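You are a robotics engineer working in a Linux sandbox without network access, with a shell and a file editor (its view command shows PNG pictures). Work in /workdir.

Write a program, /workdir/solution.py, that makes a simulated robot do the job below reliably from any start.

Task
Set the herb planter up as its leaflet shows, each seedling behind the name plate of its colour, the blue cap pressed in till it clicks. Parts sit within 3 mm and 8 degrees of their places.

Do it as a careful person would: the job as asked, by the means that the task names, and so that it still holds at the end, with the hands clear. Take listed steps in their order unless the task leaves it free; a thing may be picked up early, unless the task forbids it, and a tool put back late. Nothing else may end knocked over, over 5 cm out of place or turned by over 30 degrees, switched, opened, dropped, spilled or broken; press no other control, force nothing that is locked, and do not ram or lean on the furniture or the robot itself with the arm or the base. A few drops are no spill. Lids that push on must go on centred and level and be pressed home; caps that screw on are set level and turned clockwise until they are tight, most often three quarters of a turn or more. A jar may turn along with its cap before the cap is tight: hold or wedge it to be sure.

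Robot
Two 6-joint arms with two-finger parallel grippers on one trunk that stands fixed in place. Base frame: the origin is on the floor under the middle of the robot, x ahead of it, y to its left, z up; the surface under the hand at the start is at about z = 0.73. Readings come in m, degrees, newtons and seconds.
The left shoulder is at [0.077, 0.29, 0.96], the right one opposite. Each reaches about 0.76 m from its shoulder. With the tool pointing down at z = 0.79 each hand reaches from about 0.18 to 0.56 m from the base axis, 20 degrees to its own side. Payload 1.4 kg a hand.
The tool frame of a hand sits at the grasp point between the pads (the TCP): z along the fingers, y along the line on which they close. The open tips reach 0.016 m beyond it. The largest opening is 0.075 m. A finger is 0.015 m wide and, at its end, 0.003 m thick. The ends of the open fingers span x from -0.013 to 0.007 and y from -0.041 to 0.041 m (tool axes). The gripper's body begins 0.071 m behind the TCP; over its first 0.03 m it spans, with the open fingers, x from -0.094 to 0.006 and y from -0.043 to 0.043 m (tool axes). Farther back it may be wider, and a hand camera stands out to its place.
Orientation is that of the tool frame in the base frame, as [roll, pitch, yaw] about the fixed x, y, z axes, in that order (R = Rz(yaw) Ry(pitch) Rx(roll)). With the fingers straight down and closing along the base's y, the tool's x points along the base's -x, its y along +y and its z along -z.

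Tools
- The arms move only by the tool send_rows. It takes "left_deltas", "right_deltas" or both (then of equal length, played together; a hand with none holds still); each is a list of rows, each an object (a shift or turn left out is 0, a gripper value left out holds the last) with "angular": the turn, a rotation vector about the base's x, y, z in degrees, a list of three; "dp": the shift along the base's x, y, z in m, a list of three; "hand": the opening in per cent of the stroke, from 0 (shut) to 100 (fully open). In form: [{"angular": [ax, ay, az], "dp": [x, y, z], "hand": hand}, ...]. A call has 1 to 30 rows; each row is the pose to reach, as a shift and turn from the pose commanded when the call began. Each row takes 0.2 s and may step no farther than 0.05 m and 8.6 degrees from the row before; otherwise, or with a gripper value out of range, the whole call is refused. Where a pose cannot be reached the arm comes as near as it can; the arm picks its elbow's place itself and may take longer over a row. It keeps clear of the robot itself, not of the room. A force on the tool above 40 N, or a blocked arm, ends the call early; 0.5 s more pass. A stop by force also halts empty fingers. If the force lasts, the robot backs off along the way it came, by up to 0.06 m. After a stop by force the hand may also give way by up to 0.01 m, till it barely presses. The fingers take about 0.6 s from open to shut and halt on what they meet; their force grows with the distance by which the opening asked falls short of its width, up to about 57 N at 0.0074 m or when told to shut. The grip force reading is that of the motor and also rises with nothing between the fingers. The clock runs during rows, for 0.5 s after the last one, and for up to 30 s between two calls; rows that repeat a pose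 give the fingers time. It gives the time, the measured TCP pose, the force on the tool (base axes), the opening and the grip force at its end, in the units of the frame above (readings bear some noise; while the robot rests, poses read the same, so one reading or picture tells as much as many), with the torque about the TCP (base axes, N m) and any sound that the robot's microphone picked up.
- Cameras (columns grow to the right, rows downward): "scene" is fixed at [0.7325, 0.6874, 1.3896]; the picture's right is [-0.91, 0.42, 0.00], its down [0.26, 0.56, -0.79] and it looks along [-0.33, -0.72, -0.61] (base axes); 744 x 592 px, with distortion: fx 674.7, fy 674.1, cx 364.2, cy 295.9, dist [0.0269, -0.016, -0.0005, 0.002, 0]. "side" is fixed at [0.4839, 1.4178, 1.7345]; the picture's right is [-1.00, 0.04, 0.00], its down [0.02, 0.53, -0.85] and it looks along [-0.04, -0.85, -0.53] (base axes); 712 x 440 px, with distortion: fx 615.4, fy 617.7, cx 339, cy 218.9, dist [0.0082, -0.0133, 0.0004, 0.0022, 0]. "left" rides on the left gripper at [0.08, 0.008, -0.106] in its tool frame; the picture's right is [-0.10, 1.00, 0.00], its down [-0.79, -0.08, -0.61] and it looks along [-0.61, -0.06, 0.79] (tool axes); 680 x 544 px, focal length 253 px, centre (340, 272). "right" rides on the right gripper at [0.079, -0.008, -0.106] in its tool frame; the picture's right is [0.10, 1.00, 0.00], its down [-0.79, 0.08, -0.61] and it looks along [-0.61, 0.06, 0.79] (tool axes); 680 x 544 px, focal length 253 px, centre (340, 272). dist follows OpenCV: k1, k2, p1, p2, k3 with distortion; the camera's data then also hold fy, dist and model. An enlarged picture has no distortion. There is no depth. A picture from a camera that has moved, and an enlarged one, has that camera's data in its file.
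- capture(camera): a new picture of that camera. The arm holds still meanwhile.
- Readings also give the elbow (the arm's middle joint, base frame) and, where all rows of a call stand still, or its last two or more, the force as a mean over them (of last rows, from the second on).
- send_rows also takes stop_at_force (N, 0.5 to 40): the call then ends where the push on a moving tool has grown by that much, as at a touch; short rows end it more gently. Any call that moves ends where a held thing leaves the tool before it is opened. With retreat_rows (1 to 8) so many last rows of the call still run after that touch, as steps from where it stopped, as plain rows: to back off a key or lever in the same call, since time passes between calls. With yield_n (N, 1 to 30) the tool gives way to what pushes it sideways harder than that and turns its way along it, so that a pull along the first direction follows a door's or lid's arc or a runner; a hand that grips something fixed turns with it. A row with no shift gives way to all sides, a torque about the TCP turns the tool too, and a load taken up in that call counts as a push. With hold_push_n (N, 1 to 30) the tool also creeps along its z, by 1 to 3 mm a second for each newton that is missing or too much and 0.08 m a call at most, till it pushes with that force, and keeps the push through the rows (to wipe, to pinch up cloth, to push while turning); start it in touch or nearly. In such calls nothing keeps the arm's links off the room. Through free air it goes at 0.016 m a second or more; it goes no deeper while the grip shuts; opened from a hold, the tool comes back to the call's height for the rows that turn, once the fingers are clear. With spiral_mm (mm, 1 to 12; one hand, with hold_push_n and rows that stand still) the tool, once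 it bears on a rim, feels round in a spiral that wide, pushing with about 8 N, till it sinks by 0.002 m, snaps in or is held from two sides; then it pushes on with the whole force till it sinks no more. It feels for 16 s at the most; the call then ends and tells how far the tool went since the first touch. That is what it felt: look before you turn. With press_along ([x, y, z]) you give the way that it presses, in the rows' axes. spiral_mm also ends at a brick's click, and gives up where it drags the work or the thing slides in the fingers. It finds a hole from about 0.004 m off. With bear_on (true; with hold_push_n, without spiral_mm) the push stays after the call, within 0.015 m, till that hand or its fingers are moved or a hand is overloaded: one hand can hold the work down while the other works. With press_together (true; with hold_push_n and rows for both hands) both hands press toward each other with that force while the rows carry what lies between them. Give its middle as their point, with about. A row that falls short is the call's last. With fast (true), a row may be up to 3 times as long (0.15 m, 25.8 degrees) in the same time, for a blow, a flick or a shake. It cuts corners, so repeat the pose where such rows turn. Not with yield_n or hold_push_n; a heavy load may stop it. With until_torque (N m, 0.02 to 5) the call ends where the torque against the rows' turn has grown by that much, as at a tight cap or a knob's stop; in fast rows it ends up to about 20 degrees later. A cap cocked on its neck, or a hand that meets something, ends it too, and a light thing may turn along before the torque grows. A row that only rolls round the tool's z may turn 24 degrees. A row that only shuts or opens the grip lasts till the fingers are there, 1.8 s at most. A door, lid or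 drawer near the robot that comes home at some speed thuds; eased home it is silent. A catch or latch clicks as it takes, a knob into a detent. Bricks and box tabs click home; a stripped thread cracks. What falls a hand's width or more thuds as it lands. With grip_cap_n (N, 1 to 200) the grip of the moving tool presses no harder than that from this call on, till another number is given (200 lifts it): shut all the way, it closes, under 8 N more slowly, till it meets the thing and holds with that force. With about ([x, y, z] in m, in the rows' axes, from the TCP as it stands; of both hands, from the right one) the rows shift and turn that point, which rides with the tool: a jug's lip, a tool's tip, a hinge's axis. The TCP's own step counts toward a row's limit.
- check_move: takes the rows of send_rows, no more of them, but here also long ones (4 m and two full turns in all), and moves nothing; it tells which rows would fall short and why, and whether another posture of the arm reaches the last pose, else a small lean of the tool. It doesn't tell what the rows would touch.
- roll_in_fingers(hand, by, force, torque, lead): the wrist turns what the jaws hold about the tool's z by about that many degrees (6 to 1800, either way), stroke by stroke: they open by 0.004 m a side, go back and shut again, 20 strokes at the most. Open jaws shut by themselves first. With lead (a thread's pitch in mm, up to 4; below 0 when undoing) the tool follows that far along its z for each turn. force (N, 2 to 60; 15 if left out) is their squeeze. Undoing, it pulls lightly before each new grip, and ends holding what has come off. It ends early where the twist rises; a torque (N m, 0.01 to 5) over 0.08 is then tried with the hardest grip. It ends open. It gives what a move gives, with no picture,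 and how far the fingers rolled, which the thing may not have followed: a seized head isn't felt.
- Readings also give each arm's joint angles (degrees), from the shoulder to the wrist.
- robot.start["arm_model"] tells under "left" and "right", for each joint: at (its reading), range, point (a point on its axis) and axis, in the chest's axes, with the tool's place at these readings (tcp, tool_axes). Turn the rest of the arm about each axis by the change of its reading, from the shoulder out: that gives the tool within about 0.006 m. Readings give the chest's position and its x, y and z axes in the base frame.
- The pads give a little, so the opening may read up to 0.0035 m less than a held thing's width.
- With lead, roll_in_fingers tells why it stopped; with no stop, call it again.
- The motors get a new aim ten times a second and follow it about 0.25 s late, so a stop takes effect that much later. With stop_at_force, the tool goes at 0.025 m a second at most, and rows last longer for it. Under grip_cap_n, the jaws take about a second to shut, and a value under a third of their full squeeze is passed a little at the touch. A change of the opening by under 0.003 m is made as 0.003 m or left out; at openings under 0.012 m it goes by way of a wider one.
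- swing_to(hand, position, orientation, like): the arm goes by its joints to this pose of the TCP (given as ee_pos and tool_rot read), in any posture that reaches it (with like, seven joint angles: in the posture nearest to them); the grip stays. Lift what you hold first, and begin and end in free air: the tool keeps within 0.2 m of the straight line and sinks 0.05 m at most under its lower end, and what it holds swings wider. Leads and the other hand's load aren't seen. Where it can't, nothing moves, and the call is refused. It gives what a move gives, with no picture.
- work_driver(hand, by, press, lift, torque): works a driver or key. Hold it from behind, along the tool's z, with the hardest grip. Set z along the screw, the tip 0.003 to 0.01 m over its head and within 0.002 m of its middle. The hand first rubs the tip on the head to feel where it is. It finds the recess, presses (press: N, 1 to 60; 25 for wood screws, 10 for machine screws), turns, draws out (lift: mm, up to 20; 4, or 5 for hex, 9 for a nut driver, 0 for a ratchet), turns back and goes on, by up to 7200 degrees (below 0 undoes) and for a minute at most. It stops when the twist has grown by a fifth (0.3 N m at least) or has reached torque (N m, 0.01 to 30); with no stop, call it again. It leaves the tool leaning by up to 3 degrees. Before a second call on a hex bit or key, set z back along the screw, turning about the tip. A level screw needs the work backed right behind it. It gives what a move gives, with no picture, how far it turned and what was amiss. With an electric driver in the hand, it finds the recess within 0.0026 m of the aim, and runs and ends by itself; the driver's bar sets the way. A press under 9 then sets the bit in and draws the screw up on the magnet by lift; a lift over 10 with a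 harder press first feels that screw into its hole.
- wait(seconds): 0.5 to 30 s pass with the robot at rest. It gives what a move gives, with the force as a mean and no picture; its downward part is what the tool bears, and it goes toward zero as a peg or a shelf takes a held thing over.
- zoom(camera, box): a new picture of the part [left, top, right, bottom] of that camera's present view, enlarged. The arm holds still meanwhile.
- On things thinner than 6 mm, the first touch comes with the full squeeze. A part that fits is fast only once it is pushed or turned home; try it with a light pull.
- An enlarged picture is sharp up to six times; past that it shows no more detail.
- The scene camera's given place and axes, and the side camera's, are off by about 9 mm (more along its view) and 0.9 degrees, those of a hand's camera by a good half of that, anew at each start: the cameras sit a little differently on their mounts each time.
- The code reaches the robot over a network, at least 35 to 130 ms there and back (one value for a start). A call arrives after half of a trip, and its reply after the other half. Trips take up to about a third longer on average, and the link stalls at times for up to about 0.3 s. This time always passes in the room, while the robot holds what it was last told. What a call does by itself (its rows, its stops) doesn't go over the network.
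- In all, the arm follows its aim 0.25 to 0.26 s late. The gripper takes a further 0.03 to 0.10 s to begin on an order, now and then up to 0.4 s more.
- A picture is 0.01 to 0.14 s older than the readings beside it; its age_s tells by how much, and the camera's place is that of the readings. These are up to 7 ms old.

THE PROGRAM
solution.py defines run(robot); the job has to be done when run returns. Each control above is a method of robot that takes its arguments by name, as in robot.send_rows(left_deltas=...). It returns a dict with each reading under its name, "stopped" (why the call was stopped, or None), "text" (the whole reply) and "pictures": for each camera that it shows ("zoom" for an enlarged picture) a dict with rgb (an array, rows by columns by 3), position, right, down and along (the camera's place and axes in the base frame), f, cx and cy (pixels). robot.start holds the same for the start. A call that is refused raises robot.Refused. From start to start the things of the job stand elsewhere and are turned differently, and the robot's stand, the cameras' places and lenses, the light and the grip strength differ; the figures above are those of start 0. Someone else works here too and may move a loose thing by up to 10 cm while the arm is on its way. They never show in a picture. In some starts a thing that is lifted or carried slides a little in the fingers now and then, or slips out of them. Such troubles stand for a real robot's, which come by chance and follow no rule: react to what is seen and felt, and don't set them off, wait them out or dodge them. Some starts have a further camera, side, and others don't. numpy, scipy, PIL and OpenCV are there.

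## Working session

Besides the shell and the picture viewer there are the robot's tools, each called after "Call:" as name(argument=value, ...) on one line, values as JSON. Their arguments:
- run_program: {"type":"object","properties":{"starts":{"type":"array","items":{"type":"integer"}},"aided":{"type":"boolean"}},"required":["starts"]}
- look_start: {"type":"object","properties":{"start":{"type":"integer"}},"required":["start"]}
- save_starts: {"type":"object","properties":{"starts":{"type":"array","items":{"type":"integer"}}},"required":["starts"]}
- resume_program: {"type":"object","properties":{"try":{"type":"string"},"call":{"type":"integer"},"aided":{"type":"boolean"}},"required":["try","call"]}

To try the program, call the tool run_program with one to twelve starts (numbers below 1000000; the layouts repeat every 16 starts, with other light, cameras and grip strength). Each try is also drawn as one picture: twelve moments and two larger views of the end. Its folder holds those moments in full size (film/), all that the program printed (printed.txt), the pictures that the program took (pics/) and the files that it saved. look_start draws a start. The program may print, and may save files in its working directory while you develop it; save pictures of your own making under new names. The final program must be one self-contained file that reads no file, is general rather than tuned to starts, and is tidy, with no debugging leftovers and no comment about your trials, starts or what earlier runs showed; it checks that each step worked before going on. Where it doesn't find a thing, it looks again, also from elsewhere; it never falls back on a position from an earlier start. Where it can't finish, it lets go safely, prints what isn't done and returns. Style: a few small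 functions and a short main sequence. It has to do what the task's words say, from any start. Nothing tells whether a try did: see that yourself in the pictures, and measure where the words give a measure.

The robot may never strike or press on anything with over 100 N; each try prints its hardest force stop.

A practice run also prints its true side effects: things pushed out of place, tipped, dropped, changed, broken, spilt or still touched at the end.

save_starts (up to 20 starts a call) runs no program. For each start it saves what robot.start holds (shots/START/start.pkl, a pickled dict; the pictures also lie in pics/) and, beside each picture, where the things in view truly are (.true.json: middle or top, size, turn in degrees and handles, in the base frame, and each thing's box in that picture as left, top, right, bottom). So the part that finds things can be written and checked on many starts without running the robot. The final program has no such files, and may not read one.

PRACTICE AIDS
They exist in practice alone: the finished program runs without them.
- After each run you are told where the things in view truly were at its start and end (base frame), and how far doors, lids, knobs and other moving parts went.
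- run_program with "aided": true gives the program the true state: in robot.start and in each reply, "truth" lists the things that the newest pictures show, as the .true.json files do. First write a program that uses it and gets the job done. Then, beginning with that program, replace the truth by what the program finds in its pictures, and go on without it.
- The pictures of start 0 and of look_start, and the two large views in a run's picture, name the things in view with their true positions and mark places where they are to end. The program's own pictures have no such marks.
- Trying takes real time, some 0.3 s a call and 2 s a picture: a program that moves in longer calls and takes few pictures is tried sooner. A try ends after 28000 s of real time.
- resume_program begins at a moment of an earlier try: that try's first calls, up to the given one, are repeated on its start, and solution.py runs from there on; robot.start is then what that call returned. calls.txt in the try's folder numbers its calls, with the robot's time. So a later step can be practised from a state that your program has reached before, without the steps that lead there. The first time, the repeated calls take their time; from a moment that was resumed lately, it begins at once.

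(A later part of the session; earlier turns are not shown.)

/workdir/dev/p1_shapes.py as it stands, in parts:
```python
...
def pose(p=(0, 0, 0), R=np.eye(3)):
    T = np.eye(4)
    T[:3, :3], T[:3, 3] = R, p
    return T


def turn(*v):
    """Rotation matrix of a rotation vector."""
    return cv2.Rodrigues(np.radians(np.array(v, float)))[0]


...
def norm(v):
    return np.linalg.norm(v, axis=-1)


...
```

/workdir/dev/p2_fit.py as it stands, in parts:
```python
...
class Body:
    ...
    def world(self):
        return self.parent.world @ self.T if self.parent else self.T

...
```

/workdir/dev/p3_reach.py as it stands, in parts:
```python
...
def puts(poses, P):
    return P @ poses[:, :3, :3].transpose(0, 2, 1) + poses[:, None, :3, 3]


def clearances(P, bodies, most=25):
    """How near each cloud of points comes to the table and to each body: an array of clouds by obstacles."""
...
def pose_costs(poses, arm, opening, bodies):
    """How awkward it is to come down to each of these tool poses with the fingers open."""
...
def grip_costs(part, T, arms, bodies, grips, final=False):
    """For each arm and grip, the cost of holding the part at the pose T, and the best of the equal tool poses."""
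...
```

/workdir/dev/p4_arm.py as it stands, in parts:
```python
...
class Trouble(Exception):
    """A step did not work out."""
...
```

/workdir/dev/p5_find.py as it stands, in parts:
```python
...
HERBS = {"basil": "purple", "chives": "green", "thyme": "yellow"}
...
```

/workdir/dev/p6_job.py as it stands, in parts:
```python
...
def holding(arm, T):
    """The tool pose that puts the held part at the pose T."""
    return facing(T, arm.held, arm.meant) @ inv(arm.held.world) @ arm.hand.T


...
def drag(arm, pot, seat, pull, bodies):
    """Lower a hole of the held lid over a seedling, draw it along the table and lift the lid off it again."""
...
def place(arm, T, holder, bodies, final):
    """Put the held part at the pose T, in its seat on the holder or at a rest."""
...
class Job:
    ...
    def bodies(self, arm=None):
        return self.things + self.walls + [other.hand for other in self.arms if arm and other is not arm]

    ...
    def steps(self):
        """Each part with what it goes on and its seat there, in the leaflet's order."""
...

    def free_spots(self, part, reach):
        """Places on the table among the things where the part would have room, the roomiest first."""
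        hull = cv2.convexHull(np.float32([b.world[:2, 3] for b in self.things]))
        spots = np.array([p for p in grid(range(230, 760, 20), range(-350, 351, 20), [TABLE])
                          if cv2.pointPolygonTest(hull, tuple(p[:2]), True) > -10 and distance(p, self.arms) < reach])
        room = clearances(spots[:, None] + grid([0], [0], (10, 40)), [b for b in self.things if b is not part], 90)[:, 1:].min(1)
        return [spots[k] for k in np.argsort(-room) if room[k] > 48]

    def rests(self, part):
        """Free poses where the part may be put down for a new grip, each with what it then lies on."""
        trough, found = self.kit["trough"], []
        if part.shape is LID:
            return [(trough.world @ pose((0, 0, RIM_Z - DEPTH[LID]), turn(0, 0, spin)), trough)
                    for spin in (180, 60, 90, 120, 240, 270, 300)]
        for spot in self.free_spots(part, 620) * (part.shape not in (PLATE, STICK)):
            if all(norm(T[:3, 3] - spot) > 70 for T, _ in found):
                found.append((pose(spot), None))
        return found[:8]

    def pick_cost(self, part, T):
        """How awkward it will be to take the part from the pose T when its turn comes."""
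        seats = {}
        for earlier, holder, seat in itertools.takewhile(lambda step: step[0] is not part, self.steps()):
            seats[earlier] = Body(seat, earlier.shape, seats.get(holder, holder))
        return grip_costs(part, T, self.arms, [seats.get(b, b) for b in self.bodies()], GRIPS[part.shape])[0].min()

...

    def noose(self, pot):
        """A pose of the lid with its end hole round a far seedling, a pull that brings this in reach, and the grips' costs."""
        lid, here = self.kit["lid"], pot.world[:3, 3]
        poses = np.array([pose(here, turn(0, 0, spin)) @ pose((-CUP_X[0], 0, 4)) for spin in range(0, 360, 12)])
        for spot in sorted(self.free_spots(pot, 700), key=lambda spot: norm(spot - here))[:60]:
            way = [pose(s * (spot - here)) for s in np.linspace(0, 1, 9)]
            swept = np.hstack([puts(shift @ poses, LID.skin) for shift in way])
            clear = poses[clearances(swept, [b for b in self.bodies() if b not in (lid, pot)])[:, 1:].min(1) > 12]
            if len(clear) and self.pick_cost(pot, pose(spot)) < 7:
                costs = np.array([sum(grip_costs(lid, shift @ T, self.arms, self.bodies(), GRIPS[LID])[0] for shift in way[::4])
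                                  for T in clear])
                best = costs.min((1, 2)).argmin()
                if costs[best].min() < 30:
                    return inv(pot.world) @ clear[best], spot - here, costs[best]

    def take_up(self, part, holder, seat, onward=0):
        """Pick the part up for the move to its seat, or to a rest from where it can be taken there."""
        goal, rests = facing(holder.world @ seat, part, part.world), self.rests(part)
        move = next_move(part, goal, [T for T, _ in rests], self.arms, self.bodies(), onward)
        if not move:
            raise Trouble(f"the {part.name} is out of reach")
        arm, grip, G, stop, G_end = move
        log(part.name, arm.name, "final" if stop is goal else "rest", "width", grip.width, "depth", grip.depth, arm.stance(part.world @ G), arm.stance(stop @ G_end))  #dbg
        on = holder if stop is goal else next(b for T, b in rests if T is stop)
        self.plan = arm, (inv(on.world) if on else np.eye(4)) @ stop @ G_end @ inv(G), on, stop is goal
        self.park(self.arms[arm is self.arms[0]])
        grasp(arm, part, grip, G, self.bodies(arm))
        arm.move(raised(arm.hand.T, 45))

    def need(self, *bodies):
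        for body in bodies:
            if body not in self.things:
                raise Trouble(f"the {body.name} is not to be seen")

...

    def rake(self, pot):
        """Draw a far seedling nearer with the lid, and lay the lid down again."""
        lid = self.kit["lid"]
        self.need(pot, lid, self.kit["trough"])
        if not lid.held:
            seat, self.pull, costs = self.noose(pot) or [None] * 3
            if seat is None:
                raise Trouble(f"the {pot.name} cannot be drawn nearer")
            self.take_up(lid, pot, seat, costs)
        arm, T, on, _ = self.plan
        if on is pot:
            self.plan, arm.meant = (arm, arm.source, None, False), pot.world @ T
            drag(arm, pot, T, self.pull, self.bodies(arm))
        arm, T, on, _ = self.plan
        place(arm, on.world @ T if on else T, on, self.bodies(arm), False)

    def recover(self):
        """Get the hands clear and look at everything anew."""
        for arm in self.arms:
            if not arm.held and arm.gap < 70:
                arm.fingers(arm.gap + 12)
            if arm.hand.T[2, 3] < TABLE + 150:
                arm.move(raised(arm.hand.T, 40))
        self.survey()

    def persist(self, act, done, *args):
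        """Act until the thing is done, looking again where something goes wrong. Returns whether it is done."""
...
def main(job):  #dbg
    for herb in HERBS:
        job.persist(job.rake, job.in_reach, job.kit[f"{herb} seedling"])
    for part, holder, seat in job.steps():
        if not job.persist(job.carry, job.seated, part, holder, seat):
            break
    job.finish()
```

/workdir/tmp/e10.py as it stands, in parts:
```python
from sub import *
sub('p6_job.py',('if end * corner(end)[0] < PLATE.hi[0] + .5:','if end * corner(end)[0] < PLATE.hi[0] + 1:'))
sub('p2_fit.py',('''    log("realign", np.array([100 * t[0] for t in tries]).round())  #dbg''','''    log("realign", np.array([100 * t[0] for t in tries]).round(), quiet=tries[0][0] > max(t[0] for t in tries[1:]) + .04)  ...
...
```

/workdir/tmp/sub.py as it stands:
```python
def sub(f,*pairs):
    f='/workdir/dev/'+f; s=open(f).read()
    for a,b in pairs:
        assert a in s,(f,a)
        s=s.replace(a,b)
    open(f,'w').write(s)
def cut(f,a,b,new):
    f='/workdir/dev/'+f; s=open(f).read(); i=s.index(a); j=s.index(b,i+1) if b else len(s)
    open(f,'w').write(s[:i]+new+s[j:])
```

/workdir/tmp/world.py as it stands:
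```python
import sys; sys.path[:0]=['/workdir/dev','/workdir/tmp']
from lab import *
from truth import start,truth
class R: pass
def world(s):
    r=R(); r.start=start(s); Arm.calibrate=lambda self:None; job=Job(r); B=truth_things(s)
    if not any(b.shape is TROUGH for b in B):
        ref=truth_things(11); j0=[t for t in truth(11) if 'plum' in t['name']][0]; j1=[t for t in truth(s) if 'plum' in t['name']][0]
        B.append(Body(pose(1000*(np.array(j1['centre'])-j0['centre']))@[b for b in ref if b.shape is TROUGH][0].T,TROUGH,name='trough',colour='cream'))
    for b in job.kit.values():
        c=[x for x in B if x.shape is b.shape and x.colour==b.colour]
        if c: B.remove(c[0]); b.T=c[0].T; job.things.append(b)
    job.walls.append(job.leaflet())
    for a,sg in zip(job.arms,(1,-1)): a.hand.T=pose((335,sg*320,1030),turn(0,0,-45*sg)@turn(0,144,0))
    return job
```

View /workdir/tmp/a.png

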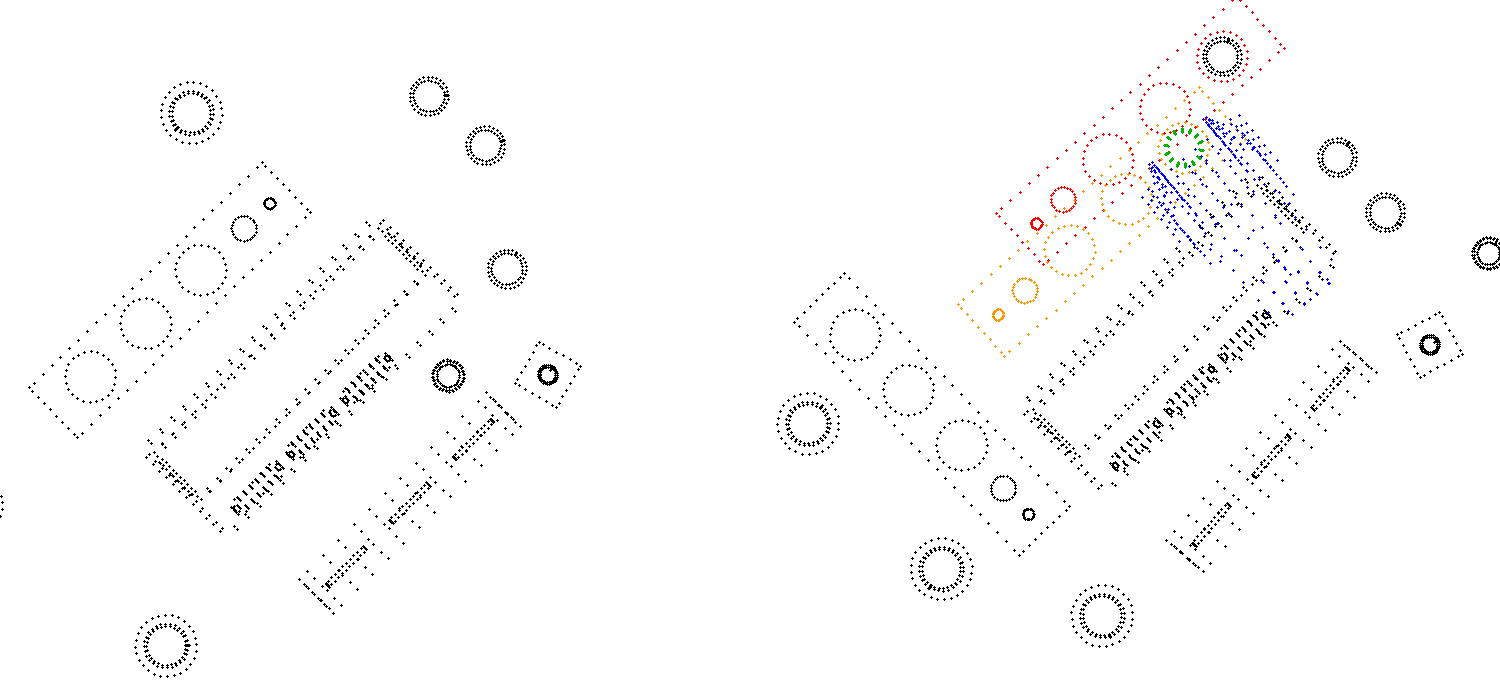

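```bash
cd /workdir; cat > tmp/e11.py <<'EOF'
from sub import *
sub('p6_job.py',('''    def free_spots(self, part, reach):
        """Places on the table among the things where the part would have room, the roomiest first."""''','''    def free_spots(self, reach, *gone):
        """Places on the table, among the things, with room for a cup or a seedling. The roomiest come first."""'''),
('[b for b in self.things if b is not part], 90)','[b for b in self.things if b not in gone], 90)'),
('self.free_spots(part, 620)','self.free_spots(620, part)'),
('''                    for spin in (180, 60, 90, 120, 240, 270, 300)]''','''                    for spin in (0, 180, 60, 90, 120, 240, 270, 300)]'''),
('''    for herb in HERBS:
        job.persist(job.rake, job.in_reach, job.kit[f"{herb} seedling"])
    for part, holder, seat in job.steps():
''','''    for part, holder, seat in job.steps():
        for herb in HERBS if part.shape is LID else ():
            job.persist(job.rake, job.in_reach, job.kit[f"{herb} seedling"])
'''))
cut('p6_job.py','    def noose(self, pot):','    def take_up','''    def noose(self, pot):
        """A seat for the lid with its end hole round a far seedling, a pull that brings this in reach, and the grips' costs."""
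        def costs_at(*poses):
            return np.array([grip_costs(lid, T, self.arms, self.bodies(), GRIPS[LID])[0] for T in poses])

        lid, here = self.kit["lid"], pot.world[:3, 3]
        poses = np.array([pose(here, turn(0, 0, spin)) @ pose((-CUP_X[0], 0, 4)) for spin in range(0, 360, 12)])
        spots = [(self.pick_cost(pot, pose(spot)) + norm(spot - here) / 50, spot)
                 for spot in self.free_spots(710, pot, lid) if norm(spot - here) < 200]
        resting = costs_at(*[T for T, _ in self.rests(lid)]).min(0)
        for _, spot in sorted([entry for entry in spots if entry[0] < 11], key=lambda entry: entry[0]):
            way = np.array([pose(s * (spot - here)) for s in np.linspace(0, 1, 9)])
            swept = np.hstack([puts(shift @ poses, LID.skin) for shift in way])
            clear = poses[clearances(swept, [b for b in self.bodies() if b not in (lid, pot)])[:, 1:].min(1) > 12]
            costs = [resting + costs_at(*way[::4] @ T).sum(0) for T in clear]
            best = min(range(len(clear)), key=lambda k: costs[k].min(), default=None)
            if best is not None and costs[best].min() < 30:
                return inv(pot.world) @ clear[best], spot - here, costs[best]
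        raise Trouble(f"the {pot.name} cannot be drawn nearer")

''')
cut('p6_job.py','    def rake(self, pot):','    def recover','''    def rake(self, pot):
        """Draw a far seedling nearer with the lid, and lay the lid on the trough."""
        lid = self.kit["lid"]
        self.need(pot, lid, self.kit["trough"])
        if not lid.held:
            seat, self.pull, costs = self.noose(pot)
            self.take_up(lid, pot, seat, costs)
        arm, T, on, _ = self.plan
        if on is pot:
            rests, arm.meant = self.rests(lid), pot.world @ T
            costs = pose_costs(np.array([holding(arm, rest) for rest, _ in rests]), arm, arm.gap + 12, self.bodies(arm))
            rest, on = rests[costs.argmin()]
            self.plan = arm, inv(on.world) @ rest, on, False
            drag(arm, pot, T, self.pull, self.bodies(arm))
        arm, T, on, _ = self.plan
        place(arm, on.world @ T, on, self.bodies(arm), False)

''')
EOF
cd tmp; python3 e11.py; sed -i 's/^    pot=job.kit\[.chives seedling.\]; r=job.noose(pot)/    pot=job.kit["chives seedling"]/' t_noose.py; OMP_NUM_THREADS=1 python3 t_noose.py 3 5 && python3 -c "
import cv2,numpy as np; cv2.imwrite('a.png',np.hstack([cv2.imread('m3.png'),cv2.imread('m5.png')]))"
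```

```text
3 basil 678 cost 1.8 0s
3 chives 731 cost 11.3 pull [-63.  96.   0.] to [690.  30. 730.] spin 120.0 cost 8.6 pick 1.5 left [-60.  -3.  23.] False [-21. 522.  17. 157.  10.  22.] (np.float64(35.73882507342529), np.float64(46.543968112283196)) 8s
left [-20. 576. -45. 128.  15.  11.]
5 chives 753 cost 6000.1 pull [-96.  92.   0.] to [690. -10. 730.] spin 144.0 cost 14.6 pick 1.7 left [12. -0. 23.] False [-34. 546.   8. 145.   7.   9.] (np.float64(28.010309699015068), np.float64(58.66970184268797)) 10s
left [-25. 575. -58. 120.   6.   4.]
```

```bash
cd /workdir; ls; ls dev tmp; wc -l dev/*.py; cat dev/limit.txt; cat dev/exp.py; cat solution.py
```

```text
dev
pics
runs
shots
solution.py
start0
tmp
dev:
__pycache__
base.py
dbg.py
devlog.py
exp.py
exp_main.py
geo.py
head.txt
lab.py
limit.txt
p1_shapes.py
p2_fit.py
p3_reach.py
p4_arm.py
p5_find.py
p6_job.py
vis.py

tmp:
__pycache__
a
a.png
b
b.png
ba.py
ba2.py
build.py
c36.png
c37.png
c42.png
c43.png
cams.pkl
cap.pkl
colours.py
cup.pkl
det.sh
e1.py
e10.py
e11.py
e2.py
e3.py
e4.py
e5.py
e6.py
e7.py
e8.py
e9.py
err_007_start15.pkl
err_007_start23.pkl
errfit.py
errm.py
errmodel.py
fing.py
fing2.py
fitgeo.py
g.jpg
grid.py
hands.pkl
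lg.sh
lid.pkl
log.txt
m0.png
m1.png
m2.png
m3.png
m5.png
montage.py
picof.py
pl.png
plates.py
pot.pkl
r1.txt
r2.txt
rp1.py
selfT.pkl
show.py
sol_test.py
stick.pkl
sub.py
sv.py
sv34.png
sv37.png
t_cap.py
t_col.py
t_det.py
t_far.py
t_hue.py
t_hyst.py
t_ik.py
t_n5.py
t_noose.py
t_plan.py
t_plan2.py
t_plan3.py
t_plan4.py
t_roll.py
t_self.py
t_self2.py
t_self3.py
topdown.py
trough.pkl
truth.py
v.jpg
v1.py
v2.py
v3.py
v4.py
v5.py
world.py
   33 dev/base.py
   23 dev/dbg.py
   47 dev/devlog.py
   12 dev/exp.py
   12 dev/exp_main.py
   83 dev/geo.py
   15 dev/lab.py
  248 dev/p1_shapes.py
  312 dev/p2_fit.py
  167 dev/p3_reach.py
  238 dev/p4_arm.py
  119 dev/p5_find.py
  409 dev/p6_job.py
   98 dev/vis.py
 1816 total
range(3)
import p6_job,devlog,os,re,traceback
def run(robot):
    try:
        if os.path.exists('/workdir/dev/limit.txt'):
            keep=eval(open('/workdir/dev/limit.txt').read()); steps=p6_job.Job.steps
            p6_job.Job.steps=lambda self:[s for k,s in enumerate(steps(self)) if k in keep]
        if os.path.exists('/workdir/dev/resume.txt'):
            path=open('/workdir/dev/resume.txt').read().strip(); r=devlog.Counting(robot,int(re.findall(r'cp(\d+)',path)[0]))
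            p6_job.main(devlog.restore(path,r))
        else: p6_job.run(devlog.Counting(robot))
    except Exception:
        devlog.log(traceback.format_exc()); raise
import sys
sys.path.insert(0,'/workdir/dev')
from exp import run
```

```bash
cd /workdir; cat dev/p6_job.py
```

```text
from p5_find import *
# ---------------------------------------------------------------- picking and placing

DOWN = [0, 0, -1]
# For each kind of part: the squeeze (N), how deep it goes into its seat and its play there (mm).
SQUEEZE = {PLATE: 60, LID: 60, CAP: 60, STICK: 45, CUP: 25, POT: 25}
DEPTH = {PLATE: 10, LID: 7.2, CAP: 6.7, STICK: 52, CUP: 35.8, POT: 40}
PLAY = {PLATE: .6, LID: 1, CAP: .3, STICK: .7, CUP: 2, POT: 2.3}
# How far a part that sits in its seat may seem to be off: sideways, in height and in degrees.
SEATED = {PLATE: (2.5, 2.5, 5), LID: (2.5, 2, 1.5), CAP: (2.5, 2.2, 6), STICK: (3, 3, 7), CUP: (3.5, 3.5, 7), POT: (4.5, 4.5, 7)}


def facing(T, part, hint):
    """Of the poses that the part's symmetry makes equal to T, the one nearest to the hint."""
    R = T[:3, :3].T @ hint[:3, :3]
    spin = np.degrees(np.arctan2(R[1, 0] - R[0, 1], R[0, 0] + R[1, 1]))
    return T @ pose(R=turn(0, 0, {LID: 0, PLATE: 180 * round(spin / 180)}.get(part.shape, spin)))


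def misfit(part, T):
    """The shift and turn of the part from the pose T."""
    return untwist(inv(facing(T, part, part.world)) @ part.world)


def confirm(views, body, things, trouble):
    if not np.nanmax([0] + [agreement([view], body, things) for view in views]) > .55:
        raise Trouble(f"the {body.name} {trouble}")


def grasp(arm, part, grip, G, bodies):
    """Take hold of the part with the tool at the pose G in its frame."""
    planned = part.world
    arm.travel(raised(planned @ G, 45), bodies, opening=grip.opening)
    for attempt in range(4):
        views = arm.look(part, (part.world @ G)[:3, 3])
        off = difference(part.world @ G, arm.hand.T)[0]
        log("pick", len(views), showing(views, part, arm.things), np.r_[difference(part.world @ G, arm.hand.T)], arm.offset)  #dbg
        if attempt == 0:
            confirm(views, part, arm.things, "is not where it was")
        if norm(misfit(part, planned)[:3]) > 12:
            raise Trouble(f"the {part.name} has been moved")
        if attempt == 3 or norm(off) < 2.5 or attempt and off[2] > 9:
            break
        arm.settle(part.world @ G)
    if norm(off) < 7:
        arm.fingers(0, grip_cap_n=SQUEEZE[part.shape])
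    if not -5 < arm.gap - grip.width < 4 or arm.gap < 1.5:
        arm.shunned.append(part.world @ G)
        raise Trouble(f"the fingers missed the {part.name}")
    part.attach(Body(np.eye(4), parent=arm.hand, slack=(.2, 2, .2, 2, .3, 2)))
    part.slack, arm.held, arm.held_gap, arm.source = np.zeros(6), part, arm.gap, planned
    view = arm.view(arm.hand.T[:3, 3], 160)
    fit([(view, part)], arm.things, (12, 7, 4, 3, 2), [part.parent])
    log("held", arm.gap, agreement([view], part, arm.things), untwist(part.parent.T))  #dbg
    part.parent.slack = PINCH


def holding(arm, T):
    """The tool pose that puts the held part at the pose T."""
    return facing(T, arm.held, arm.meant) @ inv(arm.held.world) @ arm.hand.T


def hover(arm, target, holder, bodies, within):
    """Bring the held part to the pose that target() gives, by sight."""
    arm.travel(holding(arm, raised(target(), 15)), bodies)
    for attempt in range(5):
        views = arm.look(holder, target()[:3, 3], helped=True)
        off = untwist(inv(target()) @ arm.held.world)
        log("hover", off, holder and agreement(views, holder, arm.things), np.array([100 * agreement([v], arm.held, arm.things) for v in views]).round(), untwist(arm.held.parent.T))  #dbg
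        confirm(views, arm.held, arm.things, "sits askew in the fingers")
        if holder:
            confirm(views, holder, arm.things, "is not where it was")
        if attempt == 4 or norm(off[:2] / within) < 1 + attempt / 4 and abs(off[2]) < 4:
            break
        arm.settle(holding(arm, target()))


def press(arm, force, rows=6, **options):
    """Push the held part down with this force. Returns whether something was heard to click."""
    reply = arm.send([arm.hand.T] * rows, hold_push_n=force, press_along=DOWN, **options)
    log("press", force, options, misfit(arm.held, arm.goal()) if arm.held else "", reply[arm.name + "_wrist_force"], brief(reply))  #dbg
    return any(line.startswith("heard") and ("snap" in line or "click" in line) for line in reply["text"].splitlines())


def leaning(end, inset, height, tilt):
    """A plate's pose in its seat's frame, with its corner at this end lowest, so far from its place and so high."""
    corner = pose((end * PLATE.hi[0], 0, 0))
    return corner @ pose((-end * inset, 0, height), turn(0, end * tilt, 0)) @ inv(corner)


def slot_in(arm, goal, holder, bodies):
    """A plate goes in by one corner, is moved against that end of its slot and is then let down the rest of the way."""
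    def corner(end):
        return put(inv(goal()) @ facing(arm.held.world, arm.held, goal()), np.array([end * PLATE.hi[0], 0, 0]))

    def tool(end, *way, across=0):
        return holding(arm, goal() @ pose((0, across, 0)) @ leaning(end, *way))

    others = [b for b in bodies if b is not arm.held]
    end = (1, -1)[pose_costs(np.array([tool(end, 3.5, 6, 8) for end in (1, -1)]), arm, arm.gap, others).argmin()]
    hover(arm, lambda: goal() @ leaning(end, 3.5, 13.5, 8), holder, bodies, np.array([2, .6]))
    arm.move(raised(arm.hand.T, 4.5 - corner(end)[2]), 4)
    log("slid down", end, corner(end) * (end, 1, 1))  #dbg
    if corner(end)[2] > 7.5:
        sway = np.interp(range(16), (0, 3, 10, 14), (0, -5, 5, 0)) * np.sign(corner(end)[1])
        arm.send([pose(way * goal()[:3, 1]) @ arm.hand.T for way in sway])
        log("slid sway", corner(end) * (end, 1, 1))  #dbg
    if corner(end)[2] > 7.5:
        return False
    across = corner(end)[1]
    for _ in range(3):
        if end * corner(end)[0] < PLATE.hi[0] + 1:
            arm.move(tool(end, -2.5, 5, 8, across=across), 2.5)
            log("slid on", corner(end) * (end, 1, 1), corner(-end) * (end, 1, 1))  #dbg
    for _ in range(4):
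        if corner(-end)[2] > 7:
            arm.move(tool(end, -3, -1, 6.5, across=across), 2.5)
            log("slid in", corner(end) * (end, 1, 1), corner(-end) * (end, 1, 1))  #dbg
    return corner(-end)[2] < 7.5


def feel_in(arm, goal, holder, bodies):
    """A part with little play is let down lightly; if it stays on the rim, it feels round for its seat.

    The cap is then pressed until it clicks.
    """
    depth = DEPTH[arm.held.shape]
    hover(arm, lambda: raised(goal(), depth + 4), holder, bodies, .8)
    clicked = press(arm, 4, 8)
    if not clicked and misfit(arm.held, goal())[2] > depth - 4:
        clicked = press(arm, 6, spiral_mm=4)
    if misfit(arm.held, goal())[2] > depth - 3:
        return False
    return arm.held.shape is not CAP or clicked or any(press(arm, force) for force in (14, 22, 30))


def lower(arm, goal):
    """Let the held part down onto its place, or until the fingers are about to touch what is there."""
    T, fingers = holding(arm, goal()), Hand(arm.gap + 12).fingers
    near = [b for b in arm.things if b is not arm.held]
    heights = np.arange(0, 20.)
    room = clearances(puts(np.array([raised(T, dz) for dz in heights]), fingers), near).min(1)
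    T = raised(T, heights[np.argmax(room > 2)])
    for _ in range(3):
        shift, spin = difference(T, arm.hand.T)
        if abs(shift[2]) > 2.5 or norm(spin) > 4:
            arm.move(T, 8)
    log("lower", heights[np.argmax(room > 2)], np.r_[difference(T, arm.hand.T)])  #dbg
    return arm.hand.T[2, 3] < T[2, 3] + 8


def let_go(arm, T, holder):
    """Open the fingers and draw the hand up. The part is then taken to lie at the pose T on the holder."""
    part, arm.held = arm.held, None
    arm.fingers(arm.gap + 12)
    part.T, part.parent, part.slack = T, None, table_slack(part.shape)
    part.attach(holder)
    arm.move(raised(arm.hand.T, 45))


def drag(arm, pot, seat, pull, bodies):
    """Lower a hole of the held lid over a seedling, draw it along the table and lift the lid off it again."""
    hover(arm, lambda: raised(pot.world @ seat, POT.plant + 2), pot, bodies, 2)
    arm.move(holding(arm, pot.world @ seat), 10)
    arm.look(pot, pot.world[:3, 3], helped=True)
    log("noose", misfit(arm.held, pot.world @ seat))  #dbg
    if np.abs(misfit(arm.held, pot.world @ seat)).max() < 9:
        arm.move(holding(arm, pose(pull + 6 * pull / norm(pull)) @ pot.world @ seat), 10)
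        pot.T, pot.slack = pose(pull) @ pot.T, table_slack(POT, 5)
        arm.move(holding(arm, pot.world @ seat), 10)
    arm.move(raised(arm.hand.T, POT.plant + 10), 10)
    confirm(arm.look(pot, pot.world[:3, 3], helped=True), pot, arm.things, "is not where it was drawn to")
    log("drawn", pot.T[:3, 3])  #dbg


def put_back(arm, bodies):
    """Set the held part down where it was taken from."""
    arm.meant = arm.source
    arm.travel(holding(arm, raised(arm.source, 12)), bodies)
    press(arm, 3, 12)
    let_go(arm, arm.source, None)


def place(arm, T, holder, bodies, final):
    """Put the held part at the pose T, in its seat on the holder or at a rest."""
    part, seat, arm.meant = arm.held, inv(holder.world) @ T if holder else T, T
    goal = (lambda: holder.world @ seat) if holder else (lambda: seat)
    arm.goal = goal  #dbg
    if final and PLAY[part.shape] < 2:
        way_in = slot_in if part.shape is PLATE else feel_in
        if not any(way_in(arm, goal, holder, bodies) for _ in range(3)):
            raise Trouble(f"the {part.name} does not go in")
    else:
        hover(arm, lambda: raised(goal(), DEPTH[part.shape] + 5 if final else 12), holder, bodies, 1.5 if final else 4)
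    if not lower(arm, goal):
        raise Trouble(f"the {part.name} is caught on something")
    let_go(arm, goal(), holder)
    if final:
        part.slack = np.array([1.5, .6, 3, 3, 7, 1] if part.shape is PLATE else [PLAY[part.shape]] * 2 + [3, 3, 3, 1])
    views = arm.look(part, part.world[:3, 3], helped=True)
    log("placed", np.array([100 * agreement([v], part, arm.things) for v in views]).round(), misfit(part, goal()))  #dbg
    confirm(views, part, arm.things, "is not where it was put")
    part.slack = np.minimum(part.slack, (1, 1, .5, .5, .5, 1)) if final else part.slack


# ---------------------------------------------------------------- the job

CHEST = Body(np.eye(4), Block((0, -420, 806), (168, 420, 854)))
TRUNK = Body(np.eye(4), Block((0, -420, 700), (144, 420, 854)))
# Where the left hand waits and looks from, as x, y, z, heading and lean; the right one does so opposite.
LOOKOUTS = [(335, 320, 1030, -45, 36), (470, 270, 1010, -70, 30), (290, 190, 1000, -15, 30)]


class Job:
    def __init__(self, robot):
        self.kit = {name: Body(None, shape, name=name, colour=colour) for name, shape, colour in KIT}
        self.things, self.walls, self.troubled = [], [CHEST, TRUNK], True
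        self.arms = [Arm(robot, side, self.things) for side in ("left", "right")]
        self.eyes = [Eye(robot, name, self.things) for name in ("scene", "side") if name in robot.start["pictures"]] + self.arms
        for eye in self.eyes:
            eye.hiders = [CHEST] + [arm.hand for arm in self.arms]
        for arm in self.arms:
            arm.helpers = [eye for eye in self.eyes if eye is not arm]
            arm.calibrate()

    def bodies(self, arm=None):
        return self.things + self.walls + [other.hand for other in self.arms if arm and other is not arm]

    def park(self, arm, lookout=LOOKOUTS[0]):
        x, y, z, heading, lean = np.array(lookout) * (1, np.sign(arm.shoulder[1]), 1, np.sign(arm.shoulder[1]), 1)
        T = pose((x, y, z), turn(0, 0, heading) @ turn(0, 180 - lean, 0))
        if norm(difference(T, arm.hand.T)[0]) > 40:
            arm.travel(T, self.bodies(arm))

    def survey(self):
        """Look over the whole table, from further places while a thing is missing."""
        for lookout, span in zip(LOOKOUTS, (850, 1100, 1400)):
            for arm in self.arms:
                self.park(arm, lookout)
            take_stock([(eye, eye.view(MIDDLE, span)) for eye in self.eyes], self.kit, self.things)
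            if len(self.things) == len(self.kit):
                break
        if self.kit["trough"] in self.things and len(self.walls) == 2:
            self.walls.append(self.leaflet())

    def leaflet(self):
        """A wall that keeps the hands off the leaflet, which leans back behind all parts."""
        T = self.kit["trough"].world
        back = max(put(inv(T) @ b.world, grid(*zip(b.shape.lo, b.shape.hi)))[:, 1].max() for b in self.things)
        return Body(T @ pose((0, max(back + 15, 200), 0), turn(-35, 0, 0)), Block((-300, 0, 0), (300, 20, 400)))

    def steps(self):
        """Each part with what it goes on and its seat there, in the leaflet's order."""
        kit, cups = self.kit, [self.kit[f"cup {k}"] for k in (1, 2, 3)]
        return ([(kit[f"{herb} plate"], kit["trough"], pose((x, SLOT_Y, FLOOR_Z))) for herb, x in zip(HERBS, CUP_X)]
                + [(kit["lid"], kit["trough"], pose((0, 0, RIM_Z - DEPTH[LID])))]
                + [(part, kit["lid"], pose((x, 0, LID_Z[1] - DEPTH[part.shape])))
                   for part, x in zip([kit["cap"], kit["dipstick"], *cups], [CAP_X, STICK_X, *CUP_X])]
                + [(kit[f"{herb} seedling"], cup, pose((0, 0, CUP.top - DEPTH[POT]))) for herb, cup in zip(HERBS, cups)])

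    def seated(self, part, holder, seat):
        if part not in self.things or holder not in self.things or part.held:
            return False
        off = misfit(part, holder.world @ seat)
        return all(np.less((norm(off[:2]), abs(off[2]), norm(off[3:])), SEATED[part.shape]))

    def free_spots(self, reach, *gone):
        """Places on the table, among the things, with room for a cup or a seedling. The roomiest come first."""
        hull = cv2.convexHull(np.float32([b.world[:2, 3] for b in self.things]))
        spots = np.array([p for p in grid(range(230, 760, 20), range(-350, 351, 20), [TABLE])
                          if cv2.pointPolygonTest(hull, tuple(p[:2]), True) > -10 and distance(p, self.arms) < reach])
        room = clearances(spots[:, None] + grid([0], [0], (10, 40)), [b for b in self.things if b not in gone], 90)[:, 1:].min(1)
        return [spots[k] for k in np.argsort(-room) if room[k] > 48]

    def rests(self, part):
        """Free poses where the part may be put down for a new grip, each with what it then lies on."""
        trough, found = self.kit["trough"], []
        if part.shape is LID:
            return [(trough.world @ pose((0, 0, RIM_Z - DEPTH[LID]), turn(0, 0, spin)), trough)
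                    for spin in (0, 180, 60, 90, 120, 240, 270, 300)]
        for spot in self.free_spots(620, part) * (part.shape not in (PLATE, STICK)):
            if all(norm(T[:3, 3] - spot) > 70 for T, _ in found):
                found.append((pose(spot), None))
        return found[:8]

    def pick_cost(self, part, T):
        """How awkward it will be to take the part from the pose T when its turn comes."""
        seats = {}
        for earlier, holder, seat in itertools.takewhile(lambda step: step[0] is not part, self.steps()):
            seats[earlier] = Body(seat, earlier.shape, seats.get(holder, holder))
        return grip_costs(part, T, self.arms, [seats.get(b, b) for b in self.bodies()], GRIPS[part.shape])[0].min()

    def in_reach(self, pot):
        return pot in self.things and (distance(pot.world[:3, 3], self.arms) < 690 or self.pick_cost(pot, pot.world) < 9.5)

    def noose(self, pot):
        """A seat for the lid with its end hole round a far seedling, a pull that brings this in reach, and the grips' costs."""
        def costs_at(*poses):
            return np.array([grip_costs(lid, T, self.arms, self.bodies(), GRIPS[LID])[0] for T in poses])

        lid, here = self.kit["lid"], pot.world[:3, 3]
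        poses = np.array([pose(here, turn(0, 0, spin)) @ pose((-CUP_X[0], 0, 4)) for spin in range(0, 360, 12)])
        spots = [(self.pick_cost(pot, pose(spot)) + norm(spot - here) / 50, spot)
                 for spot in self.free_spots(710, pot, lid) if norm(spot - here) < 200]
        resting = costs_at(*[T for T, _ in self.rests(lid)]).min(0)
        for _, spot in sorted([entry for entry in spots if entry[0] < 11], key=lambda entry: entry[0]):
            way = np.array([pose(s * (spot - here)) for s in np.linspace(0, 1, 9)])
            swept = np.hstack([puts(shift @ poses, LID.skin) for shift in way])
            clear = poses[clearances(swept, [b for b in self.bodies() if b not in (lid, pot)])[:, 1:].min(1) > 12]
            costs = [resting + costs_at(*way[::4] @ T).sum(0) for T in clear]
            best = min(range(len(clear)), key=lambda k: costs[k].min(), default=None)
            if best is not None and costs[best].min() < 30:
                return inv(pot.world) @ clear[best], spot - here, costs[best]
        raise Trouble(f"the {pot.name} cannot be drawn nearer")

    def take_up(self, part, holder, seat, onward=0):
        """Pick the part up for the move to its seat, or to a rest from where it can be taken there."""
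        goal, rests = facing(holder.world @ seat, part, part.world), self.rests(part)
        move = next_move(part, goal, [T for T, _ in rests], self.arms, self.bodies(), onward)
        if not move:
            raise Trouble(f"the {part.name} is out of reach")
        arm, grip, G, stop, G_end = move
        log(part.name, arm.name, "final" if stop is goal else "rest", "width", grip.width, "depth", grip.depth, arm.stance(part.world @ G), arm.stance(stop @ G_end))  #dbg
        on = holder if stop is goal else next(b for T, b in rests if T is stop)
        self.plan = arm, (inv(on.world) if on else np.eye(4)) @ stop @ G_end @ inv(G), on, stop is goal
        self.park(self.arms[arm is self.arms[0]])
        grasp(arm, part, grip, G, self.bodies(arm))
        arm.move(raised(arm.hand.T, 45))

    def need(self, *bodies):
        for body in bodies:
            if body not in self.things:
                raise Trouble(f"the {body.name} is not to be seen")

    def carry(self, part, holder, seat):
        """Move the part to its seat, or a stage nearer to it."""
        self.need(part, holder)
        if not part.held:
            self.take_up(part, holder, seat)
        arm, T, on, final = self.plan
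        place(arm, on.world @ T if on else T, on, self.bodies(arm), final)

    def rake(self, pot):
        """Draw a far seedling nearer with the lid, and lay the lid on the trough."""
        lid = self.kit["lid"]
        self.need(pot, lid, self.kit["trough"])
        if not lid.held:
            seat, self.pull, costs = self.noose(pot)
            self.take_up(lid, pot, seat, costs)
        arm, T, on, _ = self.plan
        if on is pot:
            rests, arm.meant = self.rests(lid), pot.world @ T
            costs = pose_costs(np.array([holding(arm, rest) for rest, _ in rests]), arm, arm.gap + 12, self.bodies(arm))
            rest, on = rests[costs.argmin()]
            self.plan = arm, inv(on.world) @ rest, on, False
            drag(arm, pot, T, self.pull, self.bodies(arm))
        arm, T, on, _ = self.plan
        place(arm, on.world @ T, on, self.bodies(arm), False)

    def recover(self):
        """Get the hands clear and look at everything anew."""
        for arm in self.arms:
            if not arm.held and arm.gap < 70:
                arm.fingers(arm.gap + 12)
            if arm.hand.T[2, 3] < TABLE + 150:
                arm.move(raised(arm.hand.T, 40))
        self.survey()

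    def persist(self, act, done, *args):
        """Act until the thing is done, looking again where something goes wrong. Returns whether it is done."""
        for _ in range(9):
            try:
                if self.troubled:
                    self.recover()
                self.troubled = False
                checkpoint(self, args[0].name)  #dbg
                if done(*args) and not any(arm.held for arm in self.arms):
                    return True
                act(*args)
            except Trouble as trouble:
                log("TROUBLE", trouble)  #dbg
                print(f"Looking again, as {trouble}.")
                self.troubled = True
        return done(*args)

    def finish(self):
        """Put back what a hand still holds, get the hands clear and tell how things stand."""
        try:
            for arm in self.arms:
                if arm.held:
                    put_back(arm, self.bodies(arm))
            self.survey()
        except Trouble as trouble:
            print(f"No last look, as {trouble}.")
        log("end", *[f"{part.name} {misfit(part, holder.world @ seat)}" for part, holder, seat in self.steps() if part in self.things and holder in self.things])  #dbg
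        undone = [part.name for part, holder, seat in self.steps() if not self.seated(part, holder, seat)]
        print("Not seen in place: " + ", ".join(undone) + "." if undone else "The planter is set up.")


def run(robot):
    job = Job(robot)
    main(job)  #dbg
def main(job):  #dbg
    for part, holder, seat in job.steps():
        for herb in HERBS if part.shape is LID else ():
            job.persist(job.rake, job.in_reach, job.kit[f"{herb} seedling"])
        if not job.persist(job.carry, job.seated, part, holder, seat):
            break
    job.finish()
```

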